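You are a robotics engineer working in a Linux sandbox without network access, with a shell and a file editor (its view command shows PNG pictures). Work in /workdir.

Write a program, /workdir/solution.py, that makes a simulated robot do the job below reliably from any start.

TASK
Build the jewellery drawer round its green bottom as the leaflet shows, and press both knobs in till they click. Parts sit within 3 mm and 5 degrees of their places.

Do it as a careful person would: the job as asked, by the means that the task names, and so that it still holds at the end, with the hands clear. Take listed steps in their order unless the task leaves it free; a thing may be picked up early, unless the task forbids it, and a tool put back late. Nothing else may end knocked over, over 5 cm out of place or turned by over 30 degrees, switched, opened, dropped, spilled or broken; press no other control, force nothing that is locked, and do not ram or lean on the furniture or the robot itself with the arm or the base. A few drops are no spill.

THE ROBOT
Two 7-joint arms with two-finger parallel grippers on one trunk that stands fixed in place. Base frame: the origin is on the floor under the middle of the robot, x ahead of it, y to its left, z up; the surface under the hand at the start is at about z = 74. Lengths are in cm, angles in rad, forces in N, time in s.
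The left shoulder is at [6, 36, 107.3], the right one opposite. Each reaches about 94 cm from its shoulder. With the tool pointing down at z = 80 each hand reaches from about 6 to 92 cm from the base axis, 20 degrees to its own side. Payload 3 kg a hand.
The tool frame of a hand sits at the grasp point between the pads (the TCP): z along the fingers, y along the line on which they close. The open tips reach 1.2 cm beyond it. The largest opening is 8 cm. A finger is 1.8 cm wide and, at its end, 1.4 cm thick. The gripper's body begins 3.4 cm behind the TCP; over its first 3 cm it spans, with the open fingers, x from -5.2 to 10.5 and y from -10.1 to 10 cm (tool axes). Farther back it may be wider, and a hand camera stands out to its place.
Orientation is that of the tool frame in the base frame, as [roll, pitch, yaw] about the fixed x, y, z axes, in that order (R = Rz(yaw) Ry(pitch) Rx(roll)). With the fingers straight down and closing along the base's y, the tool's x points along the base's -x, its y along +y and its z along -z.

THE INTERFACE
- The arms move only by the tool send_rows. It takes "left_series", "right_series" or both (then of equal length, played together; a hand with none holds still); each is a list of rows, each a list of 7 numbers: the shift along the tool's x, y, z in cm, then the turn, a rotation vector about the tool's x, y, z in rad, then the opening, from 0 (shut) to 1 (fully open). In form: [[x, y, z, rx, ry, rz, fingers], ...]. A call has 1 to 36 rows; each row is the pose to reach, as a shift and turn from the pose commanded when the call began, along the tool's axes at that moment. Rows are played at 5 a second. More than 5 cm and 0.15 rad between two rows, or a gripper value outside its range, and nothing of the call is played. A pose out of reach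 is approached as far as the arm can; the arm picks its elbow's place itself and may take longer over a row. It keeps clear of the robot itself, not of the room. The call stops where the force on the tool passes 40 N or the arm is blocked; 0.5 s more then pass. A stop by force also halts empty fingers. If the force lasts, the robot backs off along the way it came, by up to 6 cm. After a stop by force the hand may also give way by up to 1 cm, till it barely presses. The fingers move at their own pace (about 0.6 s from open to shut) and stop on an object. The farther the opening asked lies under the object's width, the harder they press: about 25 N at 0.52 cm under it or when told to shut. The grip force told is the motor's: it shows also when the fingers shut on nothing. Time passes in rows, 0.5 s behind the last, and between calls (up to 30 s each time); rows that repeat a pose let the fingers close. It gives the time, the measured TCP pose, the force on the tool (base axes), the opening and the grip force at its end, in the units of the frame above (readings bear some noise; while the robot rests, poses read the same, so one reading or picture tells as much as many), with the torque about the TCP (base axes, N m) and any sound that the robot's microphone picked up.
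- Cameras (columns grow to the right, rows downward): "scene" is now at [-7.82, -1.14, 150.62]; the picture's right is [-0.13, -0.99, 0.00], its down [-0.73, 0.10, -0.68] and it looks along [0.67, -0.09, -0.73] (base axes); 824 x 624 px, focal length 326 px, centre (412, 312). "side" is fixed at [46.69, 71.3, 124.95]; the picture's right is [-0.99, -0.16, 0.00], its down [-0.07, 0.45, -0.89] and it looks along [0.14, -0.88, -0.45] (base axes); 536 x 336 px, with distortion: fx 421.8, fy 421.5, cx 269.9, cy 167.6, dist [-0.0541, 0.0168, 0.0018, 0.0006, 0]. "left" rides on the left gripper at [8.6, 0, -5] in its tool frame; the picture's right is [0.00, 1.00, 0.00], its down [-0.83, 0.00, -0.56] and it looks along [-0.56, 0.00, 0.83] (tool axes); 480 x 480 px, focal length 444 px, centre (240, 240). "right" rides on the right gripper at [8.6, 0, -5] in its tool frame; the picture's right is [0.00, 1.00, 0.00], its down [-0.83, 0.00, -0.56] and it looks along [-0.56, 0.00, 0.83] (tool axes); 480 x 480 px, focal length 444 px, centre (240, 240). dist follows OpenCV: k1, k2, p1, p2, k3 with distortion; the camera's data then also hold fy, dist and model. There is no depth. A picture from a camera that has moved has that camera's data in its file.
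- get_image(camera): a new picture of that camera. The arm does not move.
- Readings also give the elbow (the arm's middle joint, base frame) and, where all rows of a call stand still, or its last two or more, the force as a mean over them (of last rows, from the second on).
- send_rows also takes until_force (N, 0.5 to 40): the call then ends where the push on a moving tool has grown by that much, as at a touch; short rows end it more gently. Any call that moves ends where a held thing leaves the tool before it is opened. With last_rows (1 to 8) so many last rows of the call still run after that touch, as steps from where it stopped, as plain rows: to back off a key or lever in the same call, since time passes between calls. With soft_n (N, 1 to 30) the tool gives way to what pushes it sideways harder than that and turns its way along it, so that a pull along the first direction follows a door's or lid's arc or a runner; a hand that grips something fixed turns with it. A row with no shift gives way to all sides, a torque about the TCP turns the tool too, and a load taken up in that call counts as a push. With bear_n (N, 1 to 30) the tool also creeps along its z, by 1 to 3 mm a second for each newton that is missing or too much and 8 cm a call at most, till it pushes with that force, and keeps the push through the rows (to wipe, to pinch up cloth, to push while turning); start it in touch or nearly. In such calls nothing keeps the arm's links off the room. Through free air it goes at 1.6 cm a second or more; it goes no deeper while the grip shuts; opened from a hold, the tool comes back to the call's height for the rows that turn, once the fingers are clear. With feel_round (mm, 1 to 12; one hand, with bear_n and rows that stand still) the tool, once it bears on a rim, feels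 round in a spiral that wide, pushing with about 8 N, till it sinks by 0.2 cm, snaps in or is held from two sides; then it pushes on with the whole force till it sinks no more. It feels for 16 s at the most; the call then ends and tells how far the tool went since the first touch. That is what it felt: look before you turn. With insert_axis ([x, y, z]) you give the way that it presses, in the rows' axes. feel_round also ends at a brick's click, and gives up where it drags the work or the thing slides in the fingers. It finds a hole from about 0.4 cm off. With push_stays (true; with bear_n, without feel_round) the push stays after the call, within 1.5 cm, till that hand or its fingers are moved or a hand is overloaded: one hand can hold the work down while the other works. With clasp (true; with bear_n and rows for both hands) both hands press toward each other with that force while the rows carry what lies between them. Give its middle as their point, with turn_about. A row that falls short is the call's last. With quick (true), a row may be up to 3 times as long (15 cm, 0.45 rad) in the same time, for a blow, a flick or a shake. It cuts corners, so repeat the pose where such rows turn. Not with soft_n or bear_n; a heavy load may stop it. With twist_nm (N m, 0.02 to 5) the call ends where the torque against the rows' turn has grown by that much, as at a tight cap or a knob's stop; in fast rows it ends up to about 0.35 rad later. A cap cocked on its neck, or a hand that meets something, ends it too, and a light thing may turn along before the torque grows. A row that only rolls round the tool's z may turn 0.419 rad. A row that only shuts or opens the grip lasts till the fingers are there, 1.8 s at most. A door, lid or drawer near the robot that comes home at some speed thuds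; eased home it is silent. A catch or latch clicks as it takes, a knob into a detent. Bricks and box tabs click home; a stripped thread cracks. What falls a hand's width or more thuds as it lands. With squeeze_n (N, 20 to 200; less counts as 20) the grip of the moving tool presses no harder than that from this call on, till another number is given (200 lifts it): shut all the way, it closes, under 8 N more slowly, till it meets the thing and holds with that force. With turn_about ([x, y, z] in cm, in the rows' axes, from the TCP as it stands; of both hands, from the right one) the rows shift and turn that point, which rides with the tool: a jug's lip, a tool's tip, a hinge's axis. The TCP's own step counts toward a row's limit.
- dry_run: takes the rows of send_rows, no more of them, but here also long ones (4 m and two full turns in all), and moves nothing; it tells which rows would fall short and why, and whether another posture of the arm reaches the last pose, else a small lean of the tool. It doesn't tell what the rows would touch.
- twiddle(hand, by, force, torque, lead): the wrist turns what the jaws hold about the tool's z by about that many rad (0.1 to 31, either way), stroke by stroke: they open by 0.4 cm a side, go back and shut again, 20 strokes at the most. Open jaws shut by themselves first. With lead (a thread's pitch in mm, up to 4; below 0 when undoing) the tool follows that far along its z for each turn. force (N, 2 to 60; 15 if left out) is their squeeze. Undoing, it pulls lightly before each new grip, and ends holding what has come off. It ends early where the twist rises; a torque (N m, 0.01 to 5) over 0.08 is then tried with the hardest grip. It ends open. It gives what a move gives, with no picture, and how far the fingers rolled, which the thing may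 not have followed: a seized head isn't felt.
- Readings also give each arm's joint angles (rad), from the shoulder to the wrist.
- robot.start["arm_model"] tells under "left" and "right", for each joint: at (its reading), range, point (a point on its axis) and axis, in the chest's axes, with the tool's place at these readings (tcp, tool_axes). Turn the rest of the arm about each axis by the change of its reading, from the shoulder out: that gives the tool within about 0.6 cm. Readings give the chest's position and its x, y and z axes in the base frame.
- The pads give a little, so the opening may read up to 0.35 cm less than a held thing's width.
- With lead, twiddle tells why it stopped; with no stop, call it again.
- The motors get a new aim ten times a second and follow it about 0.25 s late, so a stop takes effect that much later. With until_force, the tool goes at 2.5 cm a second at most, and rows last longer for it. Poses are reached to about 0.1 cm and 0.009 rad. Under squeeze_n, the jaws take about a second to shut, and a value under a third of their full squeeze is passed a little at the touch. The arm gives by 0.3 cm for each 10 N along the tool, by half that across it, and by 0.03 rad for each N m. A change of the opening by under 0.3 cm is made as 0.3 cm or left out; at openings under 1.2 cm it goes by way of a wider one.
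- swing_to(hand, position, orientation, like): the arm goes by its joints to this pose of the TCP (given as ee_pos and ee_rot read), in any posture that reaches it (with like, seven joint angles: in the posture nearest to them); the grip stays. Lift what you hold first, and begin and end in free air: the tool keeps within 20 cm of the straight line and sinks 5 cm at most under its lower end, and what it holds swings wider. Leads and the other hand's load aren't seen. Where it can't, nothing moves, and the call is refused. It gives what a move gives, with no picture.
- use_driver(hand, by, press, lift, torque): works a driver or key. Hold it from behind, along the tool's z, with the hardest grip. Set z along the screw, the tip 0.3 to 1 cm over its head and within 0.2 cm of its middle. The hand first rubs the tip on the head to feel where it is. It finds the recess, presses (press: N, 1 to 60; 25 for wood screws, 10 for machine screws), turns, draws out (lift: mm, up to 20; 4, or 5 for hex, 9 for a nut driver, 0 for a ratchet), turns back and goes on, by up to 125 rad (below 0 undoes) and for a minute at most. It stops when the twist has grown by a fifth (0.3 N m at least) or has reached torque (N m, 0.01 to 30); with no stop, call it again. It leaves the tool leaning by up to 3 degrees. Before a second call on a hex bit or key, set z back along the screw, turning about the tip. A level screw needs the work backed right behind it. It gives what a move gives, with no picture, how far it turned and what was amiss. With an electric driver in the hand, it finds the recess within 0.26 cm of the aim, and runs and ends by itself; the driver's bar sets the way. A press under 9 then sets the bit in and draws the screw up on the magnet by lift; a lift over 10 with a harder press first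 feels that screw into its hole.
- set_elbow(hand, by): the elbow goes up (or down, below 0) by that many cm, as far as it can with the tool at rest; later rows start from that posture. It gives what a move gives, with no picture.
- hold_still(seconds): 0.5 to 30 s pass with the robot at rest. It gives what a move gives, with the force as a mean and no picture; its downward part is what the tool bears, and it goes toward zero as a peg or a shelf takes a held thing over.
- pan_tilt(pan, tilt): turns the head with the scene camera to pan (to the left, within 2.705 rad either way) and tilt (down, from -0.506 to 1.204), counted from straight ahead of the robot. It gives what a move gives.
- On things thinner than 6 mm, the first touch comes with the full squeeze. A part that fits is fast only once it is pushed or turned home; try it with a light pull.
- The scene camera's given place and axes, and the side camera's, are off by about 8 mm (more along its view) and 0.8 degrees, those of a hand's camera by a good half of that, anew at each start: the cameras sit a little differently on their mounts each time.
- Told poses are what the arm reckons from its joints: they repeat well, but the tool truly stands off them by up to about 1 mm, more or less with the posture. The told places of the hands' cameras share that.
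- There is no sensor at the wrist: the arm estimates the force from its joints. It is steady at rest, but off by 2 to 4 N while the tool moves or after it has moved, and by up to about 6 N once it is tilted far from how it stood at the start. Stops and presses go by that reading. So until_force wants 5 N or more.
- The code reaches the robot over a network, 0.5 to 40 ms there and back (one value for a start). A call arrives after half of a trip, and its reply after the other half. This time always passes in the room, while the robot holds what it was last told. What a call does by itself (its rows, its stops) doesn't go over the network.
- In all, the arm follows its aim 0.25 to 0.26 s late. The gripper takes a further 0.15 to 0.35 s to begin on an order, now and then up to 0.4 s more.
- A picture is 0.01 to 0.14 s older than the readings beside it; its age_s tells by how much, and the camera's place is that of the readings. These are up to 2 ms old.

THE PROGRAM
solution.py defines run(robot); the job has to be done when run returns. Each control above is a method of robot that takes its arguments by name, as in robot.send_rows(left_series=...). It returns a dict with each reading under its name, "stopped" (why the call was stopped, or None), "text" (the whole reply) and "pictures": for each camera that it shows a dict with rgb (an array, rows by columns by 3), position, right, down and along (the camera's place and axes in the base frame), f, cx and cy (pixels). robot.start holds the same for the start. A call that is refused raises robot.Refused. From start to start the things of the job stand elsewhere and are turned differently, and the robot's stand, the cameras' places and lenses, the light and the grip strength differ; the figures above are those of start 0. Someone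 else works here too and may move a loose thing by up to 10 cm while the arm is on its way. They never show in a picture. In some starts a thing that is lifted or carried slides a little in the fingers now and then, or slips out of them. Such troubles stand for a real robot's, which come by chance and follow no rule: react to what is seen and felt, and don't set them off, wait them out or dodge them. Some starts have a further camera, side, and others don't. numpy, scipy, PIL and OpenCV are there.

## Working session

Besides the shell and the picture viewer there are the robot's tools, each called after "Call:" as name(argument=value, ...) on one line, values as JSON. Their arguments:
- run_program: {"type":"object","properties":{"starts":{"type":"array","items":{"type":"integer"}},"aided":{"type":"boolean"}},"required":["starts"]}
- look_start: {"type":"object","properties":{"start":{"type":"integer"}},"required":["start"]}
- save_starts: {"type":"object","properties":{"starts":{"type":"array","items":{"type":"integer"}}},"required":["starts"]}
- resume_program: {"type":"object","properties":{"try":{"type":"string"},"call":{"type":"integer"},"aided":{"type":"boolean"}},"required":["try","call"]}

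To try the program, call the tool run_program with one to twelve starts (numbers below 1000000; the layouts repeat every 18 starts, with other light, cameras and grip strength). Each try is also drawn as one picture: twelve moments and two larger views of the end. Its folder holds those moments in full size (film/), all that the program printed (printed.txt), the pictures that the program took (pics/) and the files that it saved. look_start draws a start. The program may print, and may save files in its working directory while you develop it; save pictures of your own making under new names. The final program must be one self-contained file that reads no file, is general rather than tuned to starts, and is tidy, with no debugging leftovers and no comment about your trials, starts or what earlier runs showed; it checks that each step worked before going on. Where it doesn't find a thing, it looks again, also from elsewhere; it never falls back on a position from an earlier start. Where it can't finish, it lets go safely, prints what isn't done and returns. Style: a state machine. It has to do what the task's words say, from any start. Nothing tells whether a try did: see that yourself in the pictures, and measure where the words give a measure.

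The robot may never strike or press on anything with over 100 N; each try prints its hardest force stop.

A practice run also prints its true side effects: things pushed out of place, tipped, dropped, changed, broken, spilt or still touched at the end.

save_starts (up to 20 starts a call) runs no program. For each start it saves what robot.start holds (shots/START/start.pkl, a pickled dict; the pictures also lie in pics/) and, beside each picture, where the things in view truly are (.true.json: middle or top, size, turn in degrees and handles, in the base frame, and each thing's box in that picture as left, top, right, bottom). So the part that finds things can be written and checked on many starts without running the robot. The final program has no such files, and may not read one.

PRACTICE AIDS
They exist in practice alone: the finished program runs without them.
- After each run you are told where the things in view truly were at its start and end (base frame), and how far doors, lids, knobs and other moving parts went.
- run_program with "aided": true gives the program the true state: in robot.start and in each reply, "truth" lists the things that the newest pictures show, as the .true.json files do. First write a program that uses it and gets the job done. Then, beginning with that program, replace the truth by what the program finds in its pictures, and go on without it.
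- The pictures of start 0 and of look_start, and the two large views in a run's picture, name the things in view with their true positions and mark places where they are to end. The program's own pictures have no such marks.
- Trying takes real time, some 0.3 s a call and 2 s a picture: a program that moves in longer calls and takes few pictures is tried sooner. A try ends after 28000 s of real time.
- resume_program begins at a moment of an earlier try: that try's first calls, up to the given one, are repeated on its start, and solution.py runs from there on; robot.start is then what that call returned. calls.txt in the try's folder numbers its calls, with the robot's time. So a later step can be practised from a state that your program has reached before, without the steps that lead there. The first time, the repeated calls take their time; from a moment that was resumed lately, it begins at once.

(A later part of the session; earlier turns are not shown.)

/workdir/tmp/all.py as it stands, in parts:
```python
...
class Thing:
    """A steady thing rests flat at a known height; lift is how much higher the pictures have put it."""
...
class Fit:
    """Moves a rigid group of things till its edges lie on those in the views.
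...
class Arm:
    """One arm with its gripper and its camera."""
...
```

```bash
cd /workdir; cat dev/hook.py dev/build.py dev/dbg.py dev/off.py dev/score.py tmp/t6.py; ls runs
```

```text
# ---- dev hook
import pickle, base64, time as _time, re as _re, traceback, builtins
np.set_printoptions(precision=3, suppress=True, linewidth=170)
class Logged:
    def __init__(s, r): s.r = r; s.start = r.start; s.n = RESUME['n'] if RESUME else 0; s.truth = {}; s.clock = 0
    def __getattr__(s, name):
        f = getattr(s.r, name)
        def call(**k):
            out = f(**k); s.n += 1; s.clock = out.get('clock', s.clock)
            if name == 'get_image': s.truth = out.get('truth') or []
            else:
                h = 'left' if 'left_series' in k or k.get('hand') == 'left' else 'right'
                rows = k.get(h + '_series', [])
                snd = ' '.join(l for l in out['text'].split('\n') if _re.search('sound|heard|click|thud|microph', l))
                LOG.write('  #%d t%.0f %s %s n%d %s p%s F%s gap%.2f %s %s\n' % (s.n, s.clock, name[:5], h[0], len(rows), {a: b for a, b in k.items() if 'series' not in a} or '',
                    np.round(out.get(h + '_ee_pos', 0), 2), np.round(out.get(h + '_ft_force', 0), 1), out.get(h + '_finger_gap', 0), (out['stopped'] or '').replace('the force on the tool changed by as much as was asked', 'TOUCH').split('; the commanded')[0], snd)); LOG.flush()
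            return out
        return call
LOG = open('log.txt', 'w'); ROB = [None]
def print(*a):
    t = '[%d t%.0f] ' % (ROB[0].n, ROB[0].clock) + ' '.join(map(str, a)); builtins.print(t); LOG.write(t + '\n')
_fit = Fit.__init__; FITS = []; STATE = ['']
def _dump_things(ts): return [(t.kind, t.pose, t.shape.solids[0].corners if t.kind == 'rack' else None) for t in ts]
def _load_things(ds): return [Thing(k, p, None if c is None else Shape([Hull(c)])) for k, p, c in ds]
_view = View.__init__
def _v(s, picture, arm):
    _view(s, picture, arm); s.n = ROB[0].n
    VIEWS[s.n] = dict(tool=s.tool, told=s.told, gap=arm.gap, hand=arm.name, f=s.focal, cx=picture['cx'], cy=picture['cy'], truth=ROB[0].truth, correction=arm.correction)
    cv2.imwrite('v%04d.png' % s.n, s.rgb[..., ::-1])
View.__init__ = _v; VIEWS = {}
def _f(s, things, views, spread, scene=()):
    _fit(s, things, views, spread, scene)
    if STATE[0] in ('survey', 'search'): return
    d = (s.spread @ s.amounts)
    LOG.write('  fit%d %s views %s sup %.2f n %d shift %s turn %s\n' % (len(FITS), [t.kind for t in things] if len(things) < 3 else len(things), [v.n for v in views], s.support, s.count, d[:3].round(2), d[3:].round(3)))
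    FITS.append(dict(things=_dump_things(things), start=s.start, views=[v.n for v in views], spread=spread, loads=[_dump_things([v.load]) if v.load is not v.fingers else None for v in views],
                     scene=_dump_things([t for t in scene if t not in things]), state=STATE[0]))
Fit.__init__ = _f
def snapshot(J):
    return dict(n=ROB[0].n, fixed=_dump_things(J.fixed), loose=_dump_things(J.loose), built=dict(zip(J.built, _dump_things(J.built.values()))), mat=J.mat.corners,
                plain={k: v for k, v in vars(J).items() if k in ('site', 'clicked', 'given_up', 'troubles')},
                arms=[{k: v for k, v in vars(a).items() if k not in ('robot', 'reply')} for a in J.arms])
def restore(robot):
    d = RESUME; J = Job.__new__(Job); A = Arm.__init__
    Arm.__init__ = lambda s, r, n: None
    J.__init__(robot); Arm.__init__ = A
    for a, v in zip(J.arms, d['arms']): vars(a).update(v); a.robot = robot
    J.fixed, J.loose = _load_things(d['fixed']), _load_things(d['loose']); J.built = dict(zip(d['built'], _load_things(d['built'].values())))
    J.mat = Hull(d['mat']); vars(J).update(d['plain']); return J
def run(robot):
    robot = ROB[0] = Logged(robot); SN = {}
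    J = restore(robot) if RESUME else Job(robot)
    def wrap_state(name):
        f = getattr(Job, name)
        def g(s):
            STATE[0] = name
            LOG.write('== %s #%d %s\n' % (name, robot.n, (J.move.thing.kind, J.move.arm.name, J.move.seat.step and J.move.seat.step.name, 'lean %.2f' % np.arccos(-(J.move.thing.pose @ J.move.grip.tool)[2, 2].clip(-1, 1)), J.move.grip.opening) if name == 'pick' else ''))
            if name in ('plan', 'make_room'):
                SN[robot.n] = snapshot(J); SN[robot.n]['state'] = name
                if STOP and J.step and J.step.name == STOP: return None
            return f(s)
        g.__name__ = name; setattr(Job, name, g)
    for name in Job.STATES if hasattr(Job, 'STATES') else 'survey search make_room slide_bottom plan pick place snap_in let_go check finish'.split(): wrap_state(name)
    if RESUME: J.survey = getattr(J, RESUME['state'])
    try: J.run()
    except Exception: print(traceback.format_exc())
    finally:
        pickle.dump(dict(views=VIEWS, fits=FITS, snaps=SN), open('debug.pkl', 'wb')); print('calls', robot.n, 'cpu %.0f' % _time.process_time()); LOG.close()
#!/usr/bin/env python3
# build.py [final] [stop=NAME] [resume=RUNDIR:CALL]
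import sys,glob,pickle,base64
src=''.join(open(f).read() for f in sorted(glob.glob('/workdir/dev/p[0-9]_*.py')))
a=dict(x.split('=') if '=' in x else (x,1) for x in sys.argv[1:])
if 'final' not in a:
    r='None'
    if 'resume' in a:
        d,n=a['resume'].split(':');S=pickle.load(open(glob.glob(f'/workdir/runs/{d}*/debug.pkl')[0],'rb'))['snaps'];r=S[int(n)]
        r="__import__('pickle').loads(__import__('base64').b64decode(%r))"%base64.b64encode(pickle.dumps(r))
    src+='\nRESUME=%s\nSTOP=%r\n'%(r,a.get('stop'))+open('/workdir/dev/hook.py').read()
    if 'extra' in a: src+=open(a['extra']).read()
compile(src,'s','exec');open('/workdir/solution.py','w').write(src);print(len(src.split('\n')),'lines')
exec(open('/workdir/dev/off.py').read())
def things_of(ds): return [Thing(k,p,None if c is None else Shape([Hull(c)])) for k,p,c in ds]
class Run:
    def __init__(s,pre):
        s.dir=glob.glob(f'/workdir/runs/{pre}*')[0];d=pickle.load(open(s.dir+'/debug.pkl','rb'));s.V,s.F,s.S=d['views'],d['fits'],d['snaps'];s.arms={n:FA(n) for n in('left','right')}
    def view(s,n):
        d=s.V[n];a=s.arms[d['hand']];a.pose=d['tool'];a.gap=d['gap']
        if n>44 or not np.allclose(d['correction'],np.eye(4)): a.correction=d['correction']
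        T=d['told'];return View(dict(rgb=cv2.imread(s.dir+'/v%04d.png'%n)[...,::-1],f=d['f'],cx=d['cx'],cy=d['cy'],position=T[:3,3],right=T[:3,0],down=T[:3,1],along=T[:3,2]),a)
    def fit(s,k):
        f=s.F[k];V=[s.view(n) for n in f['views']]
        for v,l in zip(V,f['loads']):
            if l: v.load=things_of(l)[0]
        return things_of(f['things']),V,things_of(f['scene']),f
    def show(s,i,crop=480,gain=1.3,**o):
        T,V,S,f=s.fit(i);return [overlay(v,T,S,crop=crop,gain=gain,**o) for v in V]
    def raw(s,n,gain=1.3): return (255*(cv2.imread(s.dir+'/v%04d.png'%n)/255.)**(1/gain)).astype(np.uint8)
def sheet(ims,cols=3,f='/workdir/tmp/a.png'):
    h=max(i.shape[0] for i in ims);w=max(i.shape[1] for i in ims);ims=[cv2.copyMakeBorder(i,0,h-i.shape[0]+2,0,w-i.shape[1]+2,cv2.BORDER_CONSTANT) for i in ims]
    ims+=[ims[0]*0]*(-len(ims)%cols);cv2.imwrite(f,np.vstack([np.hstack(ims[i:i+cols]) for i in range(0,len(ims),cols)]))
import sys,pickle,glob,time,json
import numpy as np,cv2
sys.path.insert(0,'/workdir/dev')
from mont import mont
import layouts
src=''.join(open(f).read() for f in sorted(glob.glob('/workdir/dev/p[0-9]*.py')))
exec(compile(src,'all','exec'))
open('/workdir/tmp/all.py','w').write(src)
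np.set_printoptions(precision=3,suppress=True,linewidth=160)
class FA:
    def __init__(s,n): s.name=n;s.correction=np.eye(4);s.mat=np.log([87,116,117])
def mkview(d,arm):
    t=d['tool']
    if isinstance(t,tuple): T=np.eye(4);T[:3,:3]=t[1];T[:3,3]=t[0];t=T
    arm.pose=t;arm.gap=d.get('gap',8);return View(d,arm)
def survey(s,cal=True):
    f=glob.glob(f'/workdir/runs/*_start{s}/survey.pkl')[0]
    arms={n:FA(n) for n in('left','right')}
    V=[mkview(d,arms[d['hand']]) for d in pickle.load(open(f,'rb'))]
    if cal:
        c=f'/workdir/tmp/cal{s}.pkl'
        try:
            for n,m in pickle.load(open(c,'rb')).items(): arms[n].correction=m
        except FileNotFoundError:
            for a in arms.values(): calibrate(a,[v for v in V if v.arm is a])
            pickle.dump({n:a.correction for n,a in arms.items()},open(c,'wb'))
    return V,arms
STARTS=[0,19,20,22,24,25,28,29,31,33]
def truth(s):
    K={'lined drawer bottom':'bottom','drawer face':'face','drawer end':'end','ring roll':'roll','watch pillow':'pillow','small cover':'cover','drawer pull':'pull'}
    T=layouts.things(s%18);out=[]
    ys=max(t['centre'][1] for t in T if t['name']=='drawer side')
    for t in T:
        k=K.get(t['name'],t['name'])
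        if k=='drawer side': k='left side' if t['centre'][1]==ys else 'right side'
        if k in SHAPES: out.append(Thing(k,shift(*t['centre'][:2],t['foot_top_z'][0])@spin(Z,np.radians(t['yaw']))))
    e=[t for t in out if t.kind=='end'][0].pose[:3,3]
    out.append(Thing('stand',shift(e[0]+15.8,e[1]-29,74)@spin(Z,np.pi/2)))
    return out
def overlay(v,things,scene=(),k=2,crop=True,pad=25,gain=1.):
    tr=v.outline(things,scene);P,r=tr[:,:3],tr[:,12]>0;px=v.project(P)[0]
    im=(255*(v.rgb[...,::-1]/255.)**(1/gain)).astype(np.uint8)
    x0=y0=0
    if crop and len(px):
        x0,y0=np.maximum(px.min(0)-pad,0).astype(int);x1,y1=(px.max(0)+pad).astype(int);im=im[y0:y1,x0:x1]
        if crop is not True: k=crop/max(im.shape[:2])
    im=cv2.resize(im,None,fx=k,fy=k,interpolation=cv2.INTER_CUBIC)
    for p,q in zip(px,r): cv2.circle(im,tuple(np.rint(((p-[x0,y0]+.5)*k-.5)*8).astype(int)),7,(0,255,255) if q else (255,0,255),-1,cv2.LINE_AA,3)
    return im
A3={n:FA(n) for n in('left','right')}
for n,x in pickle.load(open('/workdir/dev/cal3.pkl','rb')).items(): A3[n].correction=pose_of(x[:3],x[3:6])
def v3(name,hand=None):
    d=pickle.load(open(glob.glob(f'/workdir/runs/00[3456]_start3/{name}.pkl')[0],'rb'));return mkview(d,A3[d.get('hand',hand)])
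def plan_view(J,extra=(),k=7):
    im=np.full((int(80*k),int(110*k),3),255,np.uint8)
    f=lambda p:np.rint(np.c_[(55-p[:,1])*k,(105-p[:,0])*k]).astype(np.int32)
    for t in [*J.scene,*extra]:
        for so in t.shape.solids: cv2.polylines(im,[cv2.convexHull(f(carry(t.pose,so.corners)))],True,(0,0,0) if t not in extra else (0,0,255),1,cv2.LINE_AA)
    cv2.polylines(im,[cv2.convexHull(f(J.mat.corners))],True,(0,160,0),1)
    for y in(36,-36): cv2.circle(im,tuple(f(np.array([[6,y]]))[0].tolist()),int(80*k),(255,200,200),1)
    return im
import sys,glob,pickle,re,numpy as np
def score(d):
    D=pickle.load(open(d+'/debug.pkl','rb'));L=open(d+'/log.txt').read()
    last={}
    for n in sorted(D['views']):
        T=D['views'][n]['truth']
        if sum(t['name'] in('drawer side','drawer face','drawer end','lined drawer bottom') for t in T)>=4: last=T
    out=''
    if last:
        b=[t for t in last if t['name']=='lined drawer bottom'][0];a=np.radians(b['yaw']);a=a if np.sin(a)<0 else a+np.pi
        R=np.array([[np.cos(a),np.sin(a),0],[-np.sin(a),np.cos(a),0],[0,0,1]])
        P={'drawer face':[(0,-6.7,2.5)],'drawer end':[(0,6.4,2.5)],'drawer side':[(-9.8,.7,2.5),(9.8,.7,2.5)],'long divider':[(0,0,1.75)],'short divider':[(-3.2,0,1.75),(3.2,0,1.75)],'ring roll':[(-6.4,v,1.85) for v in(-1.25,-3.1,-4.95)],'watch pillow':[(6.4,-3.1,2.3)],'small cover':[(0,-3.1,2.9),(0,3.1,2.9)],'drawer pull':[(-5.8,-8,2.9),(5.8,-8,2.9)],'ebony knob':[(0,-3.1,3.75),(0,3.1,3.75)]}
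        E=[]
        for t in last:
            if t['name'] in P:
                p=R@(np.array(t['centre'])-[*b['centre'][:2],74]);e=min(np.linalg.norm(p-q) for q in P[t['name']]);dy=(t['yaw']-b['yaw']+90)%180-90
                E.append((e,t['name'],t['tilt'],0 if 'knob' in t['name'] else dy))
        out='%d parts seen, worst %.2f %s tilt %d yaw %d'%(len(E),*max(E)[:2],max(e[2] for e in E),max(abs(e[3]) for e in E))
    print(d.split('/')[-1],out,'snaps',L.count('heard: snap'))
    for l in L.split('\n'):
        if l.startswith('[') and not re.search(r'\] (height|press|snap [1-9]|calls)',l):
            m=re.search(r'off \[(.*)\] turned (.*) support (.*) free (.*) dz (.*)',l)
            if m and max(map(abs,map(float,m[1].split())))<.2 and float(m[3])>.6 and float(m[4])-float(m[3])<.13: continue
            print('   ',l[:170])
        elif 'Error' in l or 'File "' in l: print('   ',l[:170])
for p in sys.argv[1:]:
    for d in sorted(glob.glob(f'/workdir/runs/{p}*')): score(d)
exec(open('/workdir/dev/off.py').read())
class Rb: pass
def mkjob(s):
    r=Rb();r.start=pickle.load(open(f'/workdir/shots/{s%18}/start.pkl','rb'));J=Job(r)
    c=f'tmp/stock{s}.pkl'
    try: J.fixed,J.loose,J.built,J.mat=pickle.load(open(c,'rb'))
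    except FileNotFoundError:
        V,arms=survey(s);J.take_stock(Finder(V));pickle.dump((J.fixed,J.loose,J.built,J.mat),open(c,'wb'))
    for a in J.arms: a.aim=a.rest
    return J
def tele(J):
    m=J.move;lean=np.degrees(np.arccos(-(m.thing.pose@m.grip.tool)[2,2]))
    m.thing.pose=m.seat.locate()@m.seat.rests;J.arms.sort(key=lambda a:a is not m.arm)
    if m.seat.step: J.loose.remove(m.thing);J.built[m.seat.step.name]=m.thing
    return m.arm.name[0].upper()+('' if m.seat.step else '*' if not m.seat.anchors else '+')+m.thing.kind[:6].strip()+('%.0f'%lean if lean>2 else '')
if __name__=='__main__':
  for s in map(int,sys.argv[1:]):
    J=mkjob(s);t=time.time();L=[]
    try:
        while J.make_room()==J.pick and len(L)<8: L.append(tele(J))
        b=J.built['bottom'];L.append('SITE %s %.0f->%.0f'%((J.site[:2,3]-b.pose[:2,3]).round(),np.degrees(yaw_of(b.pose)),np.degrees(yaw_of(J.site))));b.pose=J.site
        while J.plan()==J.pick and len(L)<40: L.append(tele(J))
    except Trouble as e: L.append('TROUBLE '+str(e))
    print(s,'%.0fs'%(time.time()-t),*L,flush=True)
002_start1
003_start3
004_start3
005_start3
006_start3
007_start14
008_start14
009_start0
010_start19
010_start20
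010_start22
010_start24
010_start25
010_start28
010_start29
010_start31
010_start33
011_start22
012_start22
013_start22
014_start22
015_start0
015_start19
015_start20
015_start24
015_start29
015_start33
016_start3
```

View /workdir/start0/pics/000_scene.png

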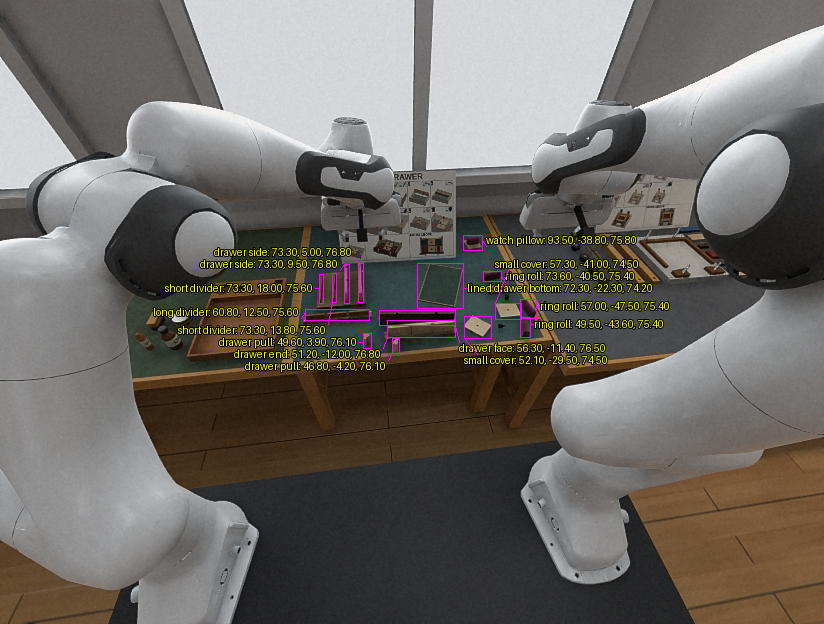

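```bash
cd /workdir; python3 dev/score.py 015 | cut -c1-200; grep -n "== " runs/015_start24/log.txt | wc -l; sed -n 1,30p runs/015_start24/log.txt | cut -c1-160
```

```text
015_start0 15 parts seen, worst 43.45 ring roll tilt 22 yaw 85 snaps 0
    [126 t231] pick: the face is not where it was
    [132 t238] found the face again
    [327 t510] the short divider stopped 4.48 cm over its seat
    [337 t521] the short divider stopped 1.51 cm over its seat
    [346 t534] the short divider stopped 1.51 cm over its seat
    [355 t546] the short divider stopped 1.53 cm over its seat
    [367 t562] the short divider stopped 1.52 cm over its seat
    [370 t565] the short divider has slid 0.33 cm in the fingers
    [375 t573] the short divider stopped 1.86 cm over its seat
    [383 t584] the short divider stopped 1.84 cm over its seat
    [394 t598] the short divider stopped 1.81 cm over its seat
    [406 t613] the short divider stopped 2.47 cm over its seat
    [415 t624] the short divider stopped 1.82 cm over its seat
    [416 t627] place: the short divider does not go in
015_start19 15 parts seen, worst 37.38 ring roll tilt 1 yaw 88 snaps 0
    [55 t102] slide_bottom: the bottom is not where it was
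    [61 t110] found the bottom again
    [148 t229] the left side has slid 0.40 cm in the fingers
    [226 t335] the end stopped 0.26 cm over its seat
    [241 t355] the end stopped 0.28 cm over its seat
    [256 t376] the end stopped 0.30 cm over its seat
    [271 t397] the end stopped 0.33 cm over its seat
    [282 t414] the end stopped 0.36 cm over its seat
    [297 t434] the end stopped 0.28 cm over its seat
    [312 t455] the end stopped 0.35 cm over its seat
    [323 t469] the end stopped 3.43 cm over its seat
    [326 t472] the end has slid 0.33 cm in the fingers
    [335 t486] the end stopped 0.62 cm over its seat
    [350 t506] the end stopped 0.55 cm over its seat
    [351 t509] place: the end does not go in
015_start20 15 parts seen, worst 37.84 small cover tilt 0 yaw 85 snaps 0
    [46 t90] slide_bottom: the fingertips cannot get at the place
    [48 t92] slide_bottom: the fingertips cannot get at the place
    [50 t93] slide_bottom: the fingertips cannot get at the place
    [52 t95] slide_bottom: the fingertips cannot get at the place
    [54 t96] slide_bottom: the fingertips cannot get at the place
    [56 t98] slide_bottom: the fingertips cannot get at the place
    [58 t100] slide_bottom: the fingertips cannot get at the place
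    [60 t101] slide_bottom: the fingertips cannot get at the place
015_start24 15 parts seen, worst 0.15 long divider tilt 2 yaw 0 snaps 2
    [318 t492] the short divider has slid 0.22 cm in the fingers
    [345 t536] the roll has slid 0.26 cm in the fingers
    [355 t548] the roll stopped 2.59 cm over its seat
    [374 t572] back roll: off [ 0.04  0.04 -0.05] turned 0.002 support 0.56 free 0.81 dz 0.31
    [416 t629] the roll has slid 0.25 cm in the fingers
    [471 t710] the cover has slid 0.31 cm in the fingers
    [565 t847] the knob has slid 0.13 cm in the fingers
015_start29 15 parts seen, worst 40.67 ring roll tilt 0 yaw 83 snaps 0
    [62 t109] the knob stopped 0.21 cm over its seat
    [72 t118] the knob stopped 0.21 cm over its seat
    [82 t128] the knob stopped 0.20 cm over its seat
    [88 t134] the knob stopped 0.20 cm over its seat
    [95 t141] the knob stopped 0.19 cm over its seat
    [101 t147] the knob stopped 0.19 cm over its seat
    [109 t155] the knob stopped 0.19 cm over its seat
    [115 t161] the knob stopped 0.19 cm over its seat
    [122 t168] the knob stopped 0.19 cm over its seat
    [130 t176] the knob stopped 0.18 cm over its seat
    [131 t178] place: the knob does not go in
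015_start33 15 parts seen, worst 14.44 drawer pull tilt 0 yaw 68 snaps 0
    [257 t385] the short divider stopped 0.91 cm over its seat
    [260 t389] the short divider has slid 0.30 cm in the fingers
    [370 t552] pick: the fingers closed to 0.1 cm, not on the roll
    [375 t563] found the roll again
    [549 t812] the knob has slid 0.16 cm in the fingers
    [550 t812] place: the right arm was stopped: out of reach
112
== survey #0 
  #1 t3 send_ l n12  p[ 52.    50.01 106.  ] F[ 0.4 -0.7 -0.7] gap7.99  
  #2 t5 send_ r n9  p[ 51.94 -50.1  106.  ] F[ 0.  -1.2 -0.8] gap7.99  
  #3 t7 send_ l n7  p[ 49.32  33.03 104.52] F[0.  0.  1.5] gap7.99  
  #5 t9 send_ l n6  p[ 63.25  33.06 104.76] F[ 0.7 -1.3 -0.1] gap7.99  
  #7 t11 send_ l n5  p[ 72.49  33.   105.91] F[-0.5 -0.6 -0.2] gap7.99  
  #9 t13 send_ l n8  p[ 68.96   9.99 105.92] F[ 0.4  0.5 -1.2] gap7.99  
  #11 t14 send_ l n5  p[ 61.57  10.1  105.33] F[ 0.8 -0.6  0.3] gap7.99  
  #13 t16 send_ l n6  p[ 49.3   10.02 104.54] F[ 1.2 -0.3 -1. ] gap7.99  
  #15 t19 send_ l n13  p[ 55.44  10.08 106.26] F[ 0.3 -0.7  0.4] gap7.99  
  #17 t22 send_ l n12  p[ 73.66  13.81 106.76] F[ 1.1 -1.4  0.8] gap7.99  
  #19 t26 send_ l n18  p[ 59.99  23.34 106.12] F[-0.5 -0.2  0.6] gap7.99  
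  #21 t30 send_ l n16  p[ 62.97  23.24 106.83] F[ 0.8 -0.9 -0.9] gap7.99  
  #23 t33 send_ l n10  p[ 52.06  50.03 105.97] F[ 0.8 -1.   0. ] gap7.99  
  #24 t35 send_ r n7  p[ 49.14 -33.15 104.54] F[-2.  -0.4 -1.5] gap7.99  
  #26 t37 send_ r n6  p[ 63.05 -33.14 104.79] F[-2.1 -1.4  0.2] gap7.99  
  #28 t38 send_ r n5  p[ 72.29 -33.1  105.89] F[-2.4  0.3 -1.4] gap7.99  
  #30 t40 send_ r n8  p[ 68.8  -10.09 105.93] F[-2.4  0.9 -0.9] gap7.99  
  #32 t42 send_ r n5  p[ 61.5  -10.14 105.33] F[-1.3 -2.  -2.3] gap7.99  
  #34 t44 send_ r n6  p[ 49.13 -10.14 104.51] F[-1.4 -0.5 -1.6] gap7.99  
  #36 t47 send_ r n13  p[ 55.48 -10.19 106.22] F[-2.3 -1.6 -1.6] gap7.99  
  #38 t50 send_ r n12  p[ 73.78 -13.74 106.74] F[-2.1  0.3 -2.3] gap7.99  
  #40 t54 send_ r n18  p[ 59.93 -23.46 106.08] F[-2.4  0.5 -0.9] gap7.99  
  #42 t58 send_ r n16  p[ 62.77 -23.24 106.78] F[-2.3 -0.6  0.7] gap7.99  
  #44 t60 send_ r n10  p[ 51.99 -50.   106.05] F[-1.   0.3 -1.9] gap7.99  
== make_room #44 
== slide_bottom #44 
  #45 t91 send_ l n17  p[68.59 -5.45 95.35] F[0.9 0.7 0.6] gap7.99  
  fit0 ['bottom'] views [46] sup 0.99 n 532 shift [-0.05 -0.03  0.01] turn [ 0.     0.    -0.001]
  #47 t95 send_ l n17  p[ 52.03  50.07 105.95] F[ 1.2 -0.9 -0.1] gap7.99  
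```

```bash
cd /workdir; awk '/== pick.*(face|knob|pull)/{c++; f=(c==1||c==2||c==3||c==6)} /== plan/{f=0} f' runs/015_start24/log.txt | cut -c1-170 | head -150
```

```text
== pick #114 ('face', 'right', 'face', 'lean 0.00', 3.0)
  #115 t202 send_ r n19  p[56.   -2.08 87.23] F[-2.   0.8 -1.4] gap7.99  
  fit10 ['face'] views [116] sup 0.80 n 191 shift [ 0.01 -0.09  0.06] turn [ 0.     0.    -0.002]
  #117 t204 send_ r n8  p[55.98 -2.19 81.51] F[-1.4 -0.1 -0.6] gap2.99  
  fit11 ['face'] views [116, 118] sup 0.79 n 317 shift [-0.01 -0.    0.01] turn [ 0.     0.    -0.001]
  #119 t205 send_ r n3  p[55.98 -2.18 80.54] F[-1.1  1.4 -1. ] gap2.99  
  #120 t208 send_ r n9 {'until_force': 8} p[55.98 -2.14 78.35] F[-2.2  0.5 -0.1] gap2.99  
  #121 t210 send_ r n6 {'squeeze_n': 60} p[55.99 -2.15 78.36] F[-2.   0.5 -0.1] gap1.58  
  fit12 ['face'] views [122] sup 0.86 n 69 shift [ 0.   -0.02 -0.  ] turn [-0.     0.     0.001]
  fit13 ['face'] views [122] sup 0.86 n 71 shift [-0.   -0.01 -0.  ] turn [-0.002  0.     0.001]
  fit14 ['face'] views [122] sup 0.86 n 71 shift [-0.01 -0.03 -0.05] turn [-0.01   0.001  0.001]
  #123 t211 send_ r n4  p[56.03 -2.16 79.55] F[-1.9  1.  -2.1] gap1.58  
== place #123 
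  #124 t213 send_ r n4  p[56.01 -2.15 85.23] F[-1.  -0.1 -1.2] gap1.58  
  #125 t214 send_ r n2  p[57.22 -5.53 85.31] F[-0.9  0.3 -1.7] gap1.58  
  #126 t215 send_ r n3  p[57.17 -5.53 84.32] F[-0.8  0.5 -0.5] gap1.58  
  fit15 ['face'] views [127] sup 0.86 n 71 shift [-0.01  0.02  0.05] turn [ 0.007 -0.     0.   ]
  fit16 ['face'] views [127] sup 0.86 n 71 shift [-0.01  0.04  0.08] turn [0.011 0.    0.   ]
  fit17 ['bottom'] views [127] sup 0.95 n 99 shift [ 0. -0. -0.] turn [-0.    -0.     0.001]
  #128 t217 send_ r n8  p[57.21 -5.57 80.19] F[-0.9 -0.2 -2. ] gap1.58  
  fit18 ['face'] views [129] sup 0.86 n 71 shift [0.   0.02 0.05] turn [0.003 0.    0.001]
  fit19 ['face'] views [129] sup 0.86 n 71 shift [-0.   -0.02 -0.03] turn [-0.01  -0.     0.001]
  fit20 ['bottom'] views [127, 129] sup 0.93 n 158 shift [ 0.   -0.06  0.05] turn [ 0. -0.  0.]
  #130 t218 send_ r n2  p[57.19 -5.55 79.75] F[-1.9  0.4 -2.4] gap1.58  
  #131 t219 send_ r n2  p[57.17 -5.68 79.77] F[-2.1  0.9 -2.7] gap1.58  
  #132 t220 send_ r n2  p[57.08 -5.56 79.73] F[-2.3  0.6 -2.7] gap1.58  
  #133 t221 send_ r n2  p[57.19 -5.69 79.76] F[-3.4  0.9 -3.1] gap1.58  
  #134 t222 send_ r n2  p[57.07 -5.59 79.72] F[-3.2  0.3 -2.4] gap1.58  
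  #135 t224 send_ r n6 {'until_force': 7} p[57.2  -5.55 78.89] F[-3.8  1.4 -1.8] gap1.58  
  #136 t225 send_ r n6 {'until_force': 7} p[57.36 -5.58 78.34] F[-3.5  1.4 -0.8] gap1.58 stopped in row 6 (right hand): TOUCH 
[136 t225] height -0.015967644084753374
== let_go #136 
  #137 t228 send_ r n6  p[57.36 -5.57 78.34] F[-2.7  1.8 -1.3] gap2.09  
  #138 t229 send_ r n5  p[57.37 -5.6  80.8 ] F[-1.8  1.  -1.4] gap2.09  
== check #138 
  #139 t231 send_ r n2  p[57.42 -5.59 83.79] F[ 0.  -0.1 -1.9] gap7.94  
  #140 t233 send_ r n7  p[64.12 -2.04 94.4 ] F[-2.7 -1.4 -1.9] gap7.94  
  #142 t235 send_ r n8  p[61.92 -9.89 94.03] F[-2.7  2.1 -0.2] gap7.94  
  fit21 ['bottom'] views [141, 143] sup 0.94 n 987 shift [-0.01  0.08 -0.05] turn [ 0.    -0.    -0.001]
  fit22 ['bottom'] views [141, 143] sup 0.94 n 987 shift [-0.  0. -0.] turn [ 0. -0. -0.]
  fit23 ['face'] views [141, 143] sup 0.74 n 693 shift [ 0.02  0.08 -0.  ] turn [ 0.    -0.     0.002]
  fit24 ['face'] views [141, 143] sup 0.74 n 693 shift [-0.  0. -0.] turn [ 0. -0.  0.]
  fit25 ['face'] views [141, 143] sup 0.75 n 693 shift [ 0.01  0.01 -0.03] turn [ 0.002 -0.005 -0.   ]
[143 t235] face: off [0.   0.02 0.05] turned 0.002 support 0.74 free 0.75 dz -0.03
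== pick #531 ('knob', 'right', None, 'lean 0.85', 2.7)
  #532 t801 send_ r n15  p[ 51.46 -33.62  83.78] F[-3.   1.6 -3. ] gap7.99  
  #533 t802 send_ r n5  p[ 51.52 -33.65  81.17] F[-1.7  1.4 -2.9] gap7.99  
  fit223 ['knob'] views [534] sup 0.75 n 109 shift [ 0.02 -0.05  0.01] turn [-0.   -0.    0.01]
  #535 t804 send_ r n8  p[ 49.61 -29.81  77.33] F[-0.6  0.7  0.5] gap2.72  
  fit224 ['knob'] views [534, 536] sup 0.78 n 189 shift [ 0.01 -0.05  0.13] turn [ 0.    0.   -0.01]
  #537 t806 send_ r n3  p[ 49.34 -29.16  76.87] F[-0.7  0.6 -0.3] gap2.72  
  #538 t808 send_ r n9 {'until_force': 8} p[ 48.59 -27.75  75.45] F[-2.3 -0.5  0.8] gap2.74  
  #539 t810 send_ r n6 {'squeeze_n': 60} p[ 48.61 -27.74  75.45] F[-1.4  0.2  1.7] gap1.28  
  fit225 ['knob'] views [540] sup 0.80 n 97 shift [ 0.04  0.03 -0.08] turn [-0. -0.  0.]
  fit226 ['knob'] views [540] sup 0.84 n 88 shift [ 0.02 -0.02 -0.06] turn [-0.055 -0.027  0.   ]
  fit227 ['knob'] views [540] sup 0.90 n 73 shift [-0.    0.01 -0.07] turn [0.025 0.012 0.   ]
  #541 t812 send_ r n4  p[ 48.54 -27.7   76.54] F[-2.2  1.8 -1.4] gap1.26  
== place #541 
  #542 t813 send_ r n5  p[ 48.54 -27.69  82.8 ] F[-1.  -0.1 -2.6] gap1.26  
  #543 t816 send_ r n13  p[ 66.59 -37.9   82.95] F[-2.3 -0.1 -2. ] gap1.26  
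  #544 t817 send_ r n3  p[ 66.54 -37.92  82.15] F[-3.3  1.2 -0.3] gap1.26  
  fit228 ['knob'] views [545] sup 0.82 n 87 shift [ 0.   -0.04  0.01] turn [0.011 0.007 0.   ]
  fit229 ['knob'] views [545] sup 0.82 n 87 shift [ 0.03 -0.07  0.01] turn [0.015 0.009 0.   ]
  fit230 ['stand'] views [545] sup 0.91 n 135 shift [ 0.08 -0.13  0.14] turn [-0.     0.    -0.001]
  #546 t819 send_ r n7  p[ 66.6  -38.08  78.26] F[-2.2  0.5 -2.4] gap1.26  
  fit231 ['knob'] views [547] sup 0.87 n 89 shift [-0.01 -0.04  0.03] turn [0.05  0.029 0.   ]
  fit232 ['knob'] views [547] sup 0.81 n 87 shift [ 0.05 -0.13  0.08] turn [-0.044 -0.025 -0.   ]
  fit233 ['stand'] views [545, 547] sup 0.79 n 273 shift [-0.06  0.07  0.08] turn [0.    0.    0.001]
  #548 t820 send_ r n2  p[ 66.61 -37.95  77.83] F[-1.7  0.3 -2. ] gap1.26  
  #549 t822 send_ r n6 {'until_force': 7} p[ 66.65 -38.    76.99] F[-0.1  1.5 -2.4] gap1.26  
[549 t822] height 0.32659937344618584
== let_go #549 
  #550 t824 send_ r n6  p[ 66.53 -37.98  76.99] F[-0.3  1.6 -3.2] gap1.76  
  #551 t826 send_ r n7  p[ 66.56 -38.02  80.59] F[-1.5  2.  -2.4] gap1.76  
== pick #551 ('knob', 'right', 'front knob', 'lean 0.00', 2.7)
  #552 t828 send_ r n3  p[ 66.55 -38.03  83.82] F[-1.2  1.4 -2.1] gap7.99  
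  #553 t831 send_ r n17  p[ 66.96 -38.63  85.82] F[-1.5  1.9 -1.6] gap7.99  
  fit234 ['knob'] views [554] sup 0.79 n 98 shift [-0.19 -0.1   0.04] turn [-0.     0.     0.029]
  #555 t834 send_ r n8  p[ 66.8  -38.71  80.11] F[-1.2  1.6 -1.5] gap2.70  
  fit235 ['knob'] views [554, 556] sup 0.72 n 194 shift [ 0.02  0.03 -0.08] turn [-0.    0.    0.03]
  #557 t835 send_ r n3  p[ 66.8  -38.72  79.02] F[-1.9  1.4 -0.6] gap2.70  
  #558 t836 send_ r n2  p[ 66.82 -38.61  79.03] F[-2.   1.2 -0.3] gap2.70  
  #559 t838 send_ r n9 {'until_force': 8} p[ 66.84 -38.63  76.83] F[-2.2  0.6 -0.6] gap2.70  
  #560 t840 send_ r n6 {'squeeze_n': 60} p[ 66.84 -38.63  76.83] F[-2.1  0.7 -0.6] gap1.28  
  fit236 ['knob'] views [561] sup 0.78 n 78 shift [-0.03  0.   -0.03] turn [-0. -0. -0.]
  fit237 ['knob'] views [561] sup 0.85 n 62 shift [ 0.01  0.02 -0.  ] turn [-0.055  0.083 -0.   ]
  fit238 ['knob'] views [561] sup 0.85 n 69 shift [ 0.01  0.01 -0.  ] turn [-0.056  0.086 -0.   ]
  #562 t842 send_ r n4  p[ 66.84 -38.62  78.01] F[-1.1  1.7 -2.4] gap1.28  
== place #562 
  #563 t843 send_ r n4  p[ 66.83 -38.61  83.07] F[-1.4  0.8 -3.5] gap1.28  
  #564 t847 send_ r n14  p[61.04 -5.39 84.57] F[-2.4  1.8 -3. ] gap1.28  
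  fit239 ['knob'] views [565] sup 0.80 n 95 shift [ 0.06  0.09 -0.06] turn [ 0.016 -0.015 -0.   ]
  fit240 ['knob'] views [565] sup 0.79 n 95 shift [ 0.14  0.18 -0.13] turn [-0.054  0.05   0.   ]
[565 t847] the knob has slid 0.13 cm in the fingers
  fit241 14 views [565] sup 0.58 n 1123 shift [-0.09 -0.08  0.04] turn [-0.    -0.     0.001]
  #566 t849 send_ r n8  p[61.06 -5.46 80.54] F[-2.7  0.9 -2.6] gap1.28  
  fit242 ['knob'] views [567] sup 0.77 n 93 shift [-0.01  0.02 -0.01] turn [-0.058  0.053  0.   ]
  fit243 ['knob'] views [567] sup 0.78 n 96 shift [ 0.    0.03 -0.02] turn [-0.066  0.061  0.   ]
  fit244 14 views [565, 567] sup 0.57 n 1697 shift [-0.01 -0.    0.01] turn [-0.    -0.    -0.001]
  #568 t850 send_ r n2  p[61.04 -5.45 80.05] F[-3.   1.4 -1.7] gap1.28  
  #569 t852 send_ r n5 {'until_force': 7} p[61.07 -5.41 79.5 ] F[-2.   2.2  1.4] gap1.28  
  #570 t853 send_ r n5 {'until_force': 7} p[60.95 -5.37 79.17] F[-3.3  2.4 -0.8] gap1.28 stopped in row 5 (right hand): TOUCH 
[570 t853] height 0.09308787992435441
== snap_in #570 
  #571 t857 send_ r n17 {'until_force': 20} p[61.12 -5.26 78.76] F[-2.8  2.1  0.6] gap1.28 stopped in row 16 (right hand): TOUCH heard: snap
[571 t857] snap 1 -0.3169121200756422
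== let_go #571 
  #572 t859 send_ r n6  p[61.05 -5.38 78.69] F[-1.6  2.3  1.2] gap1.78  
  #573 t860 send_ r n5  p[61.04 -5.35 81.12] F[-2.2  1.  -2.2] gap1.78  
== check #573 
  #574 t862 send_ r n2  p[61.08 -5.31 83.64] F[-1.9  0.  -0.6] gap7.97  
  #575 t864 send_ r n8  p[64.96 -2.26 94.3 ] F[-0.6  0.4 -1.4] gap7.97  
  #577 t866 send_ r n8  p[62.64 -7.15 94.47] F[-1.2 -0.9 -2.1] gap7.97  
  fit245 14 views [576, 578] sup 0.68 n 3725 shift [ 0.1   0.15 -0.01] turn [-0. -0. -0.]
  fit246 ['knob'] views [576, 578] sup 0.83 n 156 shift [ 0.05  0.18 -0.  ] turn [-0.     0.    -0.004]
  fit247 ['knob'] views [576, 578] sup 0.83 n 156 shift [-0.  0. -0.] turn [-0.  0. -0.]
  fit248 ['knob'] views [576, 578] sup 0.84 n 154 shift [-0.02  0.   -0.01] turn [-0.001  0.037 -0.022]
[578 t866] front knob: off [-0.11 -0.06  0.01] turned 0.000 support 0.83 free 0.84 dz -0.01
== pick #626 ('knob', 'right', 'back knob', 'lean 0.00', 2.7)
  #627 t937 send_ r n3  p[ 66.69 -33.    83.76] F[-1.6  1.5 -3.2] gap7.97  
  #628 t945 send_ r n36  p[ 67.1  -33.62  85.75] F[-0.9  0.8 -1.6] gap7.97  
  fit269 ['knob'] views [629] sup 0.80 n 98 shift [-0.02  0.09  0.02] turn [ 0.    -0.     0.037]
  #630 t947 send_ r n8  p[ 67.03 -33.47  79.93] F[-1.6  0.5 -1.3] gap2.72  
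  fit270 ['knob'] views [629, 631] sup 0.75 n 196 shift [-0.07  0.02 -0.14] turn [-0.     0.     0.025]
  #632 t948 send_ r n3  p[ 66.92 -33.53  78.77] F[-2.7  0.3  0.3] gap2.72  
  #633 t950 send_ r n9 {'until_force': 8} p[ 67.01 -33.51  76.59] F[-2.5 -0.1 -0.5] gap2.72  
  #634 t953 send_ r n6 {'squeeze_n': 60} p[ 67.01 -33.51  76.6 ] F[-2.5 -0.1 -0.5] gap1.24  
  fit271 ['knob'] views [635] sup 0.74 n 53 shift [ 0.04 -0.03  0.03] turn [ 0.     0.001 -0.   ]
  fit272 ['knob'] views [635] sup 0.77 n 65 shift [-0.04 -0.01 -0.01] turn [ 0.007  0.034 -0.   ]
  fit273 ['knob'] views [635] sup 0.82 n 69 shift [-0.05 -0.01 -0.  ] turn [-0.026 -0.131  0.   ]
  #636 t954 send_ r n4  p[ 66.99 -33.49  77.81] F[-2.6 -1.1 -2.4] gap1.24  
== place #636 
  #637 t956 send_ r n4  p[ 66.96 -33.42  82.97] F[-3.  -0.2 -2.3] gap1.24  
  #638 t958 send_ r n12  p[67.32 -5.03 84.38] F[-0.8  0.3 -2.5] gap1.24  
  fit274 ['knob'] views [639] sup 0.81 n 94 shift [-0.1  -0.02 -0.07] turn [-0.002  0.062 -0.   ]
  fit275 ['knob'] views [639] sup 0.82 n 96 shift [-0.15 -0.02 -0.1 ] turn [-0.002  0.061 -0.   ]
  fit276 15 views [639] sup 0.63 n 1028 shift [-0.02  0.04 -0.09] turn [-0.     0.     0.003]
  #640 t961 send_ r n8  p[67.34 -5.03 80.17] F[-1.4  1.  -1.7] gap1.24  
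  fit277 ['knob'] views [641] sup 0.82 n 93 shift [-0.08 -0.01 -0.01] turn [-0.002  0.057 -0.   ]
  fit278 ['knob'] views [641] sup 0.83 n 94 shift [-0.11 -0.01 -0.04] turn [-0.002  0.056 -0.   ]
  fit279 15 views [639, 641] sup 0.65 n 1419 shift [-0.02  0.01 -0.01] turn [-0.     0.    -0.001]
  #642 t962 send_ r n2  p[67.24 -5.01 79.74] F[-2.  -0.1 -3.5] gap1.24  
  #643 t963 send_ r n2  p[67.23 -5.02 79.74] F[-1.8  0.2 -3.3] gap1.24  
  #644 t964 send_ r n2  p[67.36 -5.   79.71] F[-2.1  0.4 -3.4] gap1.24  
  #645 t965 send_ r n2  p[67.27 -5.07 79.73] F[-2.   0.8 -3.9] gap1.24  
  #646 t966 send_ r n5 {'until_force': 7} p[67.32 -5.06 79.05] F[-1.7  1.5 -1.5] gap1.24  
  #647 t968 send_ r n5 {'until_force': 7} p[67.38 -5.04 78.92] F[-2.1  1.6 -1. ] gap1.24 stopped in row 4 (right hand): TOUCH 
[647 t968] height 0.1508340475709673
== snap_in #647 
  #648 t971 send_ r n17 {'until_force': 20} p[67.37 -5.04 78.56] F[-2.4  1.2  0.5] gap1.28 stopped in row 16 (right hand): TOUCH heard: snap
```

```bash
cd /workdir; ls -lt tmp/*.py | head; cat tmp/q.py; echo ------; cat tmp/t7.py; grep -rh "out of reach" runs/015_start33/calls.txt | head -3; grep -rh "left the tool" runs/01*/log.txt | head
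```

```text
-rw-r--r-- 1 agent agent 81260 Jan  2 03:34 tmp/all.py
-rw-r--r-- 1 agent agent  1347 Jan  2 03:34 tmp/q.py
-rw-r--r-- 1 agent agent   249 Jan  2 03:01 tmp/v.py
-rw-r--r-- 1 agent agent   338 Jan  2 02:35 tmp/fixsnap.py
-rw-r--r-- 1 agent agent   825 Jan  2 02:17 tmp/t7.py
-rw-r--r-- 1 agent agent  1337 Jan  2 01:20 tmp/t6.py
-rw-r--r-- 1 agent agent   284 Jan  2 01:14 tmp/t5.py
-rw-r--r-- 1 agent agent  1396 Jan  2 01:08 tmp/t4.py
-rw-r--r-- 1 agent agent  1675 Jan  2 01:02 tmp/t3.py
-rw-r--r-- 1 agent agent  1023 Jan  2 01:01 tmp/t2.py
exec(open('/workdir/dev/dbg.py').read())
def est(v,held,kind,Sc,x,z,turn):
    p=Thing(kind,v.tool@held);F=Fit([p],[v],freedom((x,.015,z),(.002,turn,.002),v.tool),Sc)
    return inverse(v.tool)@p.pose,F
for pre in sys.argv[1:]:
    R=Run(pre)
    for n in sorted(R.V)[:20]: R.view(n).hues
    seen=set();held=None
    for k in range(len(R.F)):
        f=R.F[k]
        if len(f['things'])>1 or abs(f['spread'][3:5]).max()<1e-4 or f['state'] not in('pick','place') or f['views'][0] in seen: continue
        seen.add(f['views'][0]);T,V,Sc,f=R.fit(k);v=V[0];kind=T[0].kind;L=T[0].shape.size.max()
        if f['state']=='pick':
            T[0].pose=f['start'][0];Fit(T,V,f['spread'],Sc);held=inverse(v.tool)@T[0].pose
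            B=held
            for _ in range(2): B,F=est(v,B,kind,Sc,.08,.08,.1/L)
            print();print(pre[9:],kind,v.arm.name[0],f['views'][0],'%.2f'%F.support,end=': ');c=0;continue
        c+=1
        if c>3: continue
        h0,F0=est(v,B,kind,Sc,.02,.02,.003)
        o=[est(v,B,kind,Sc,*p) for p in ((.1,.3,.15/L),(.15,.15,.06),(.4,.4,.05))]
        h,F=max(o,key=lambda r:r[1].support);D=h@inverse(B)
        print('[%2.0f>%2.0f/%2.0f>%2.0f %3.0f %3.0f %4.0f%s]'%(F0.support*100,F.support*100,F0.weakest*100,F.weakest*100,D[0,3]*100,D[2,3]*100,turn_of(D)[1]*1000,' *' if F.support>F0.support+.06 else '  '),end='')
------
exec(open('/workdir/tmp/t6.py').read().split("if __name__")[0])
J=mkjob(0)
p=[t for t in J.loose if t.kind=='pillow'][0]
for g in rough_grips(p):
    T=p.pose@g.tool;sl=J.arms[1].slack(T)
    if sl>-1: print('%.2f'%g.cost,g.width,T[:3,2].round(2),T[:3,1].round(2),round(sl,1),round(J.arms[1].slack(T@shift(z=-9)),1),round(hand_room(T,6.3,J.others(p)),2),round(hand_room(T,6.3,[p]),2))
J=mkjob(20);k=[t for t in J.loose if t.kind=='knob'][0];st=[t for t in J.fixed if t.kind=='stand']
for leans,askew in (((0.85, 0.75), 0.1), ((-0.5,), 0.12), ((0.65, -0.4), 0.22)):
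  for g in lying_grips(leans):
    se=J.stand_seats(askew)[0];T=shift(z=se.release)@se.locate()@g.tool
    print(leans,askew,g.tool[:3,2],T[:3,3],T[:3,2],hand_room(T,1.4,st),hand_room(T,1.4,[]),hand_room(k.pose@g.tool,2.5,[]),hand_room(k.pose@g.tool,2.2,[k]))
  #444 t618 send_ r n11  p[ 63.66 -10.51  83.62] F[ 0.4 -0.3  0.2] gap0.00 stopped in row 4 (right hand): the held thing left the tool; the commanded pose is now the measured one stopped in row 4 (right hand): the held thing left the tool; the commanded pose is now the measured one
[444 t618] place: the right arm was stopped: stopped in row 4 (right hand): the held thing left the tool; the commanded pose is now the measured one
  #654 t901 send_ l n4  p[47.97 -1.93 85.2 ] F[-1.6  1.   1.2] gap0.00 stopped in row 4 (left hand): the held thing left the tool 
[654 t901] place: the left arm was stopped: stopped in row 4 (left hand): the held thing left the tool; the commanded pose is now the measured one
```

```bash
cd /workdir
grep -rh -B3 -A1 "\] press" runs/01[345]*/log.txt | cut -c1-170 | head -40; grep -rh "\] height" runs/015*/log.txt | awk '{printf "%.2f ", $4}'; echo; grep -h "out of reach" -B3 runs/015_start33/log.txt | cut -c1-200; tail -3 runs/015_start33/calls.txt | cut -c1-300
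```

```text
  #547 t758 send_ r n5  p[57.93  4.65 80.86] F[-0.8  0.8  0.8] gap0.00  
  #548 t760 send_ r n9 {'until_force': 6} p[58.06  4.75 79.86] F[0.1 1.4 0.9] gap0.00 stopped in row 8 (right hand): TOUCH 
  #549 t764 send_ r n16 {'until_force': 24} p[58.27  4.69 79.44] F[ 3.7 -1.2 19.2] gap0.00  
[549 t764] press front knob -0.4561030505315671 [ 3.7 -1.2 19.2] False
  #550 t766 send_ r n7  p[57.91  4.69 81.88] F[0.  0.2 0.7] gap0.00  
--
  #635 t875 send_ l n4  p[52.87 10.42 82.53] F[-0.7  2.3  2.3] gap0.00  
  #636 t879 send_ l n15 {'until_force': 6} p[52.95 10.46 80.25] F[-0.7  1.8  1.7] gap0.00 stopped in row 14 (left hand): TOUCH 
  #637 t881 send_ l n16 {'until_force': 14} p[52.97 10.46 80.24] F[-1.2  1.4  2.6] gap0.00 stopped in row 8 (left hand): TOUCH 
[637 t881] press left pull -0.08674996084360487 [-1.2  1.4  2.6] False
  #638 t882 send_ l n5  p[52.89 10.43 82.33] F[-0.2  1.3  1.7] gap0.00  
--
  #710 t981 send_ l n4  p[53.21 -1.14 82.59] F[-0.7  3.3  0.7] gap0.00  
  #711 t985 send_ l n15 {'until_force': 6} p[53.2  -1.13 80.26] F[-1.5  1.7  2.3] gap0.00 stopped in row 14 (left hand): TOUCH 
  #712 t987 send_ l n15 {'until_force': 14} p[53.22 -1.14 80.26] F[-0.9  1.4  0.9] gap0.00 stopped in row 8 (left hand): TOUCH 
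[712 t987] press right pull -0.10383061684389361 [-0.9  1.4  0.9] False
  #713 t988 send_ l n5  p[53.07 -1.04 82.3 ] F[-1.3  2.4 -0.1] gap0.00  
--
  #709 t1066 send_ r n4  p[55.92  0.06 82.46] F[-0.4  0.4 -1. ] gap0.00  
  #710 t1069 send_ r n15 {'until_force': 6} p[55.98  0.04 80.2 ] F[-1.4  0.5 -0.5] gap0.00 stopped in row 14 (right hand): TOUCH 
  #711 t1072 send_ r n17 {'until_force': 20} p[55.94  0.09 80.2 ] F[-1.4  0.2  1.6] gap0.00 stopped in row 11 (right hand): TOUCH 
[711 t1072] press left pull 0.00972830189026297 [-1.4  0.2  1.6] False
  #712 t1073 send_ r n4  p[55.94  0.03 82.21] F[-1.2  1.7 -2.9] gap0.00  
--
  #745 t1122 send_ r n4  p[ 56.41 -11.46  82.41] F[-1.9  1.  -1.9] gap0.00  
  #746 t1125 send_ r n15 {'until_force': 6} p[ 56.42 -11.42  80.31] F[-2.9  1.4 -0.1] gap0.00 stopped in row 13 (right hand): TOUCH 
  #747 t1127 send_ r n18 {'until_force': 20} p[ 56.52 -11.5   80.3 ] F[-3.2  0.   2.7] gap0.00 stopped in row 10 (right hand): TOUCH 
[747 t1127] press right pull 0.13825833403339516 [-3.2  0.   2.7] False
  #748 t1128 send_ r n4  p[ 56.33 -11.43  82.15] F[-1.7  1.9 -1.1] gap0.00  
-0.04 -0.04 0.04 0.12 -0.02 4.48 1.51 1.51 1.53 1.52 1.86 1.84 1.81 2.47 1.82 -0.10 -0.06 0.14 0.01 0.26 0.28 0.30 0.33 0.36 0.28 0.35 3.43 0.62 0.55 -0.02 0.09 0.02 0.04 0.04 0.08 0.17 2.59 1.29 1.52 2.47 0.83 0.28 -0.07 0.39 0.33 0.09 0.03 0.26 0.15 -0.06 1.20 1.27 0.21 0.21 0.20 0.20 0.19 0.19 0.19 0.19 0.19 0.18 0.11 -0.06 0.06 0.04 0.08 -0.02 0.91 0.02 0.07 1.33 1.58 0.01 2.49 -0.03 0.83 0.32 0.39 
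[549 t812] the knob has slid 0.16 cm in the fingers
  fit243 ['stand'] views [549] sup 0.91 n 94 shift [ 0.02 -0.11  0.02] turn [ 0.     0.    -0.002]
  #550 t812 send_ r n8  p[ 61.5  -38.37  82.12] F[-3.5  0.  -1. ] gap1.22  
[550 t812] place: the right arm was stopped: out of reach
548 811.7 s send_rows
549 811.7 s get_image
550 812.5 s send_rows
```

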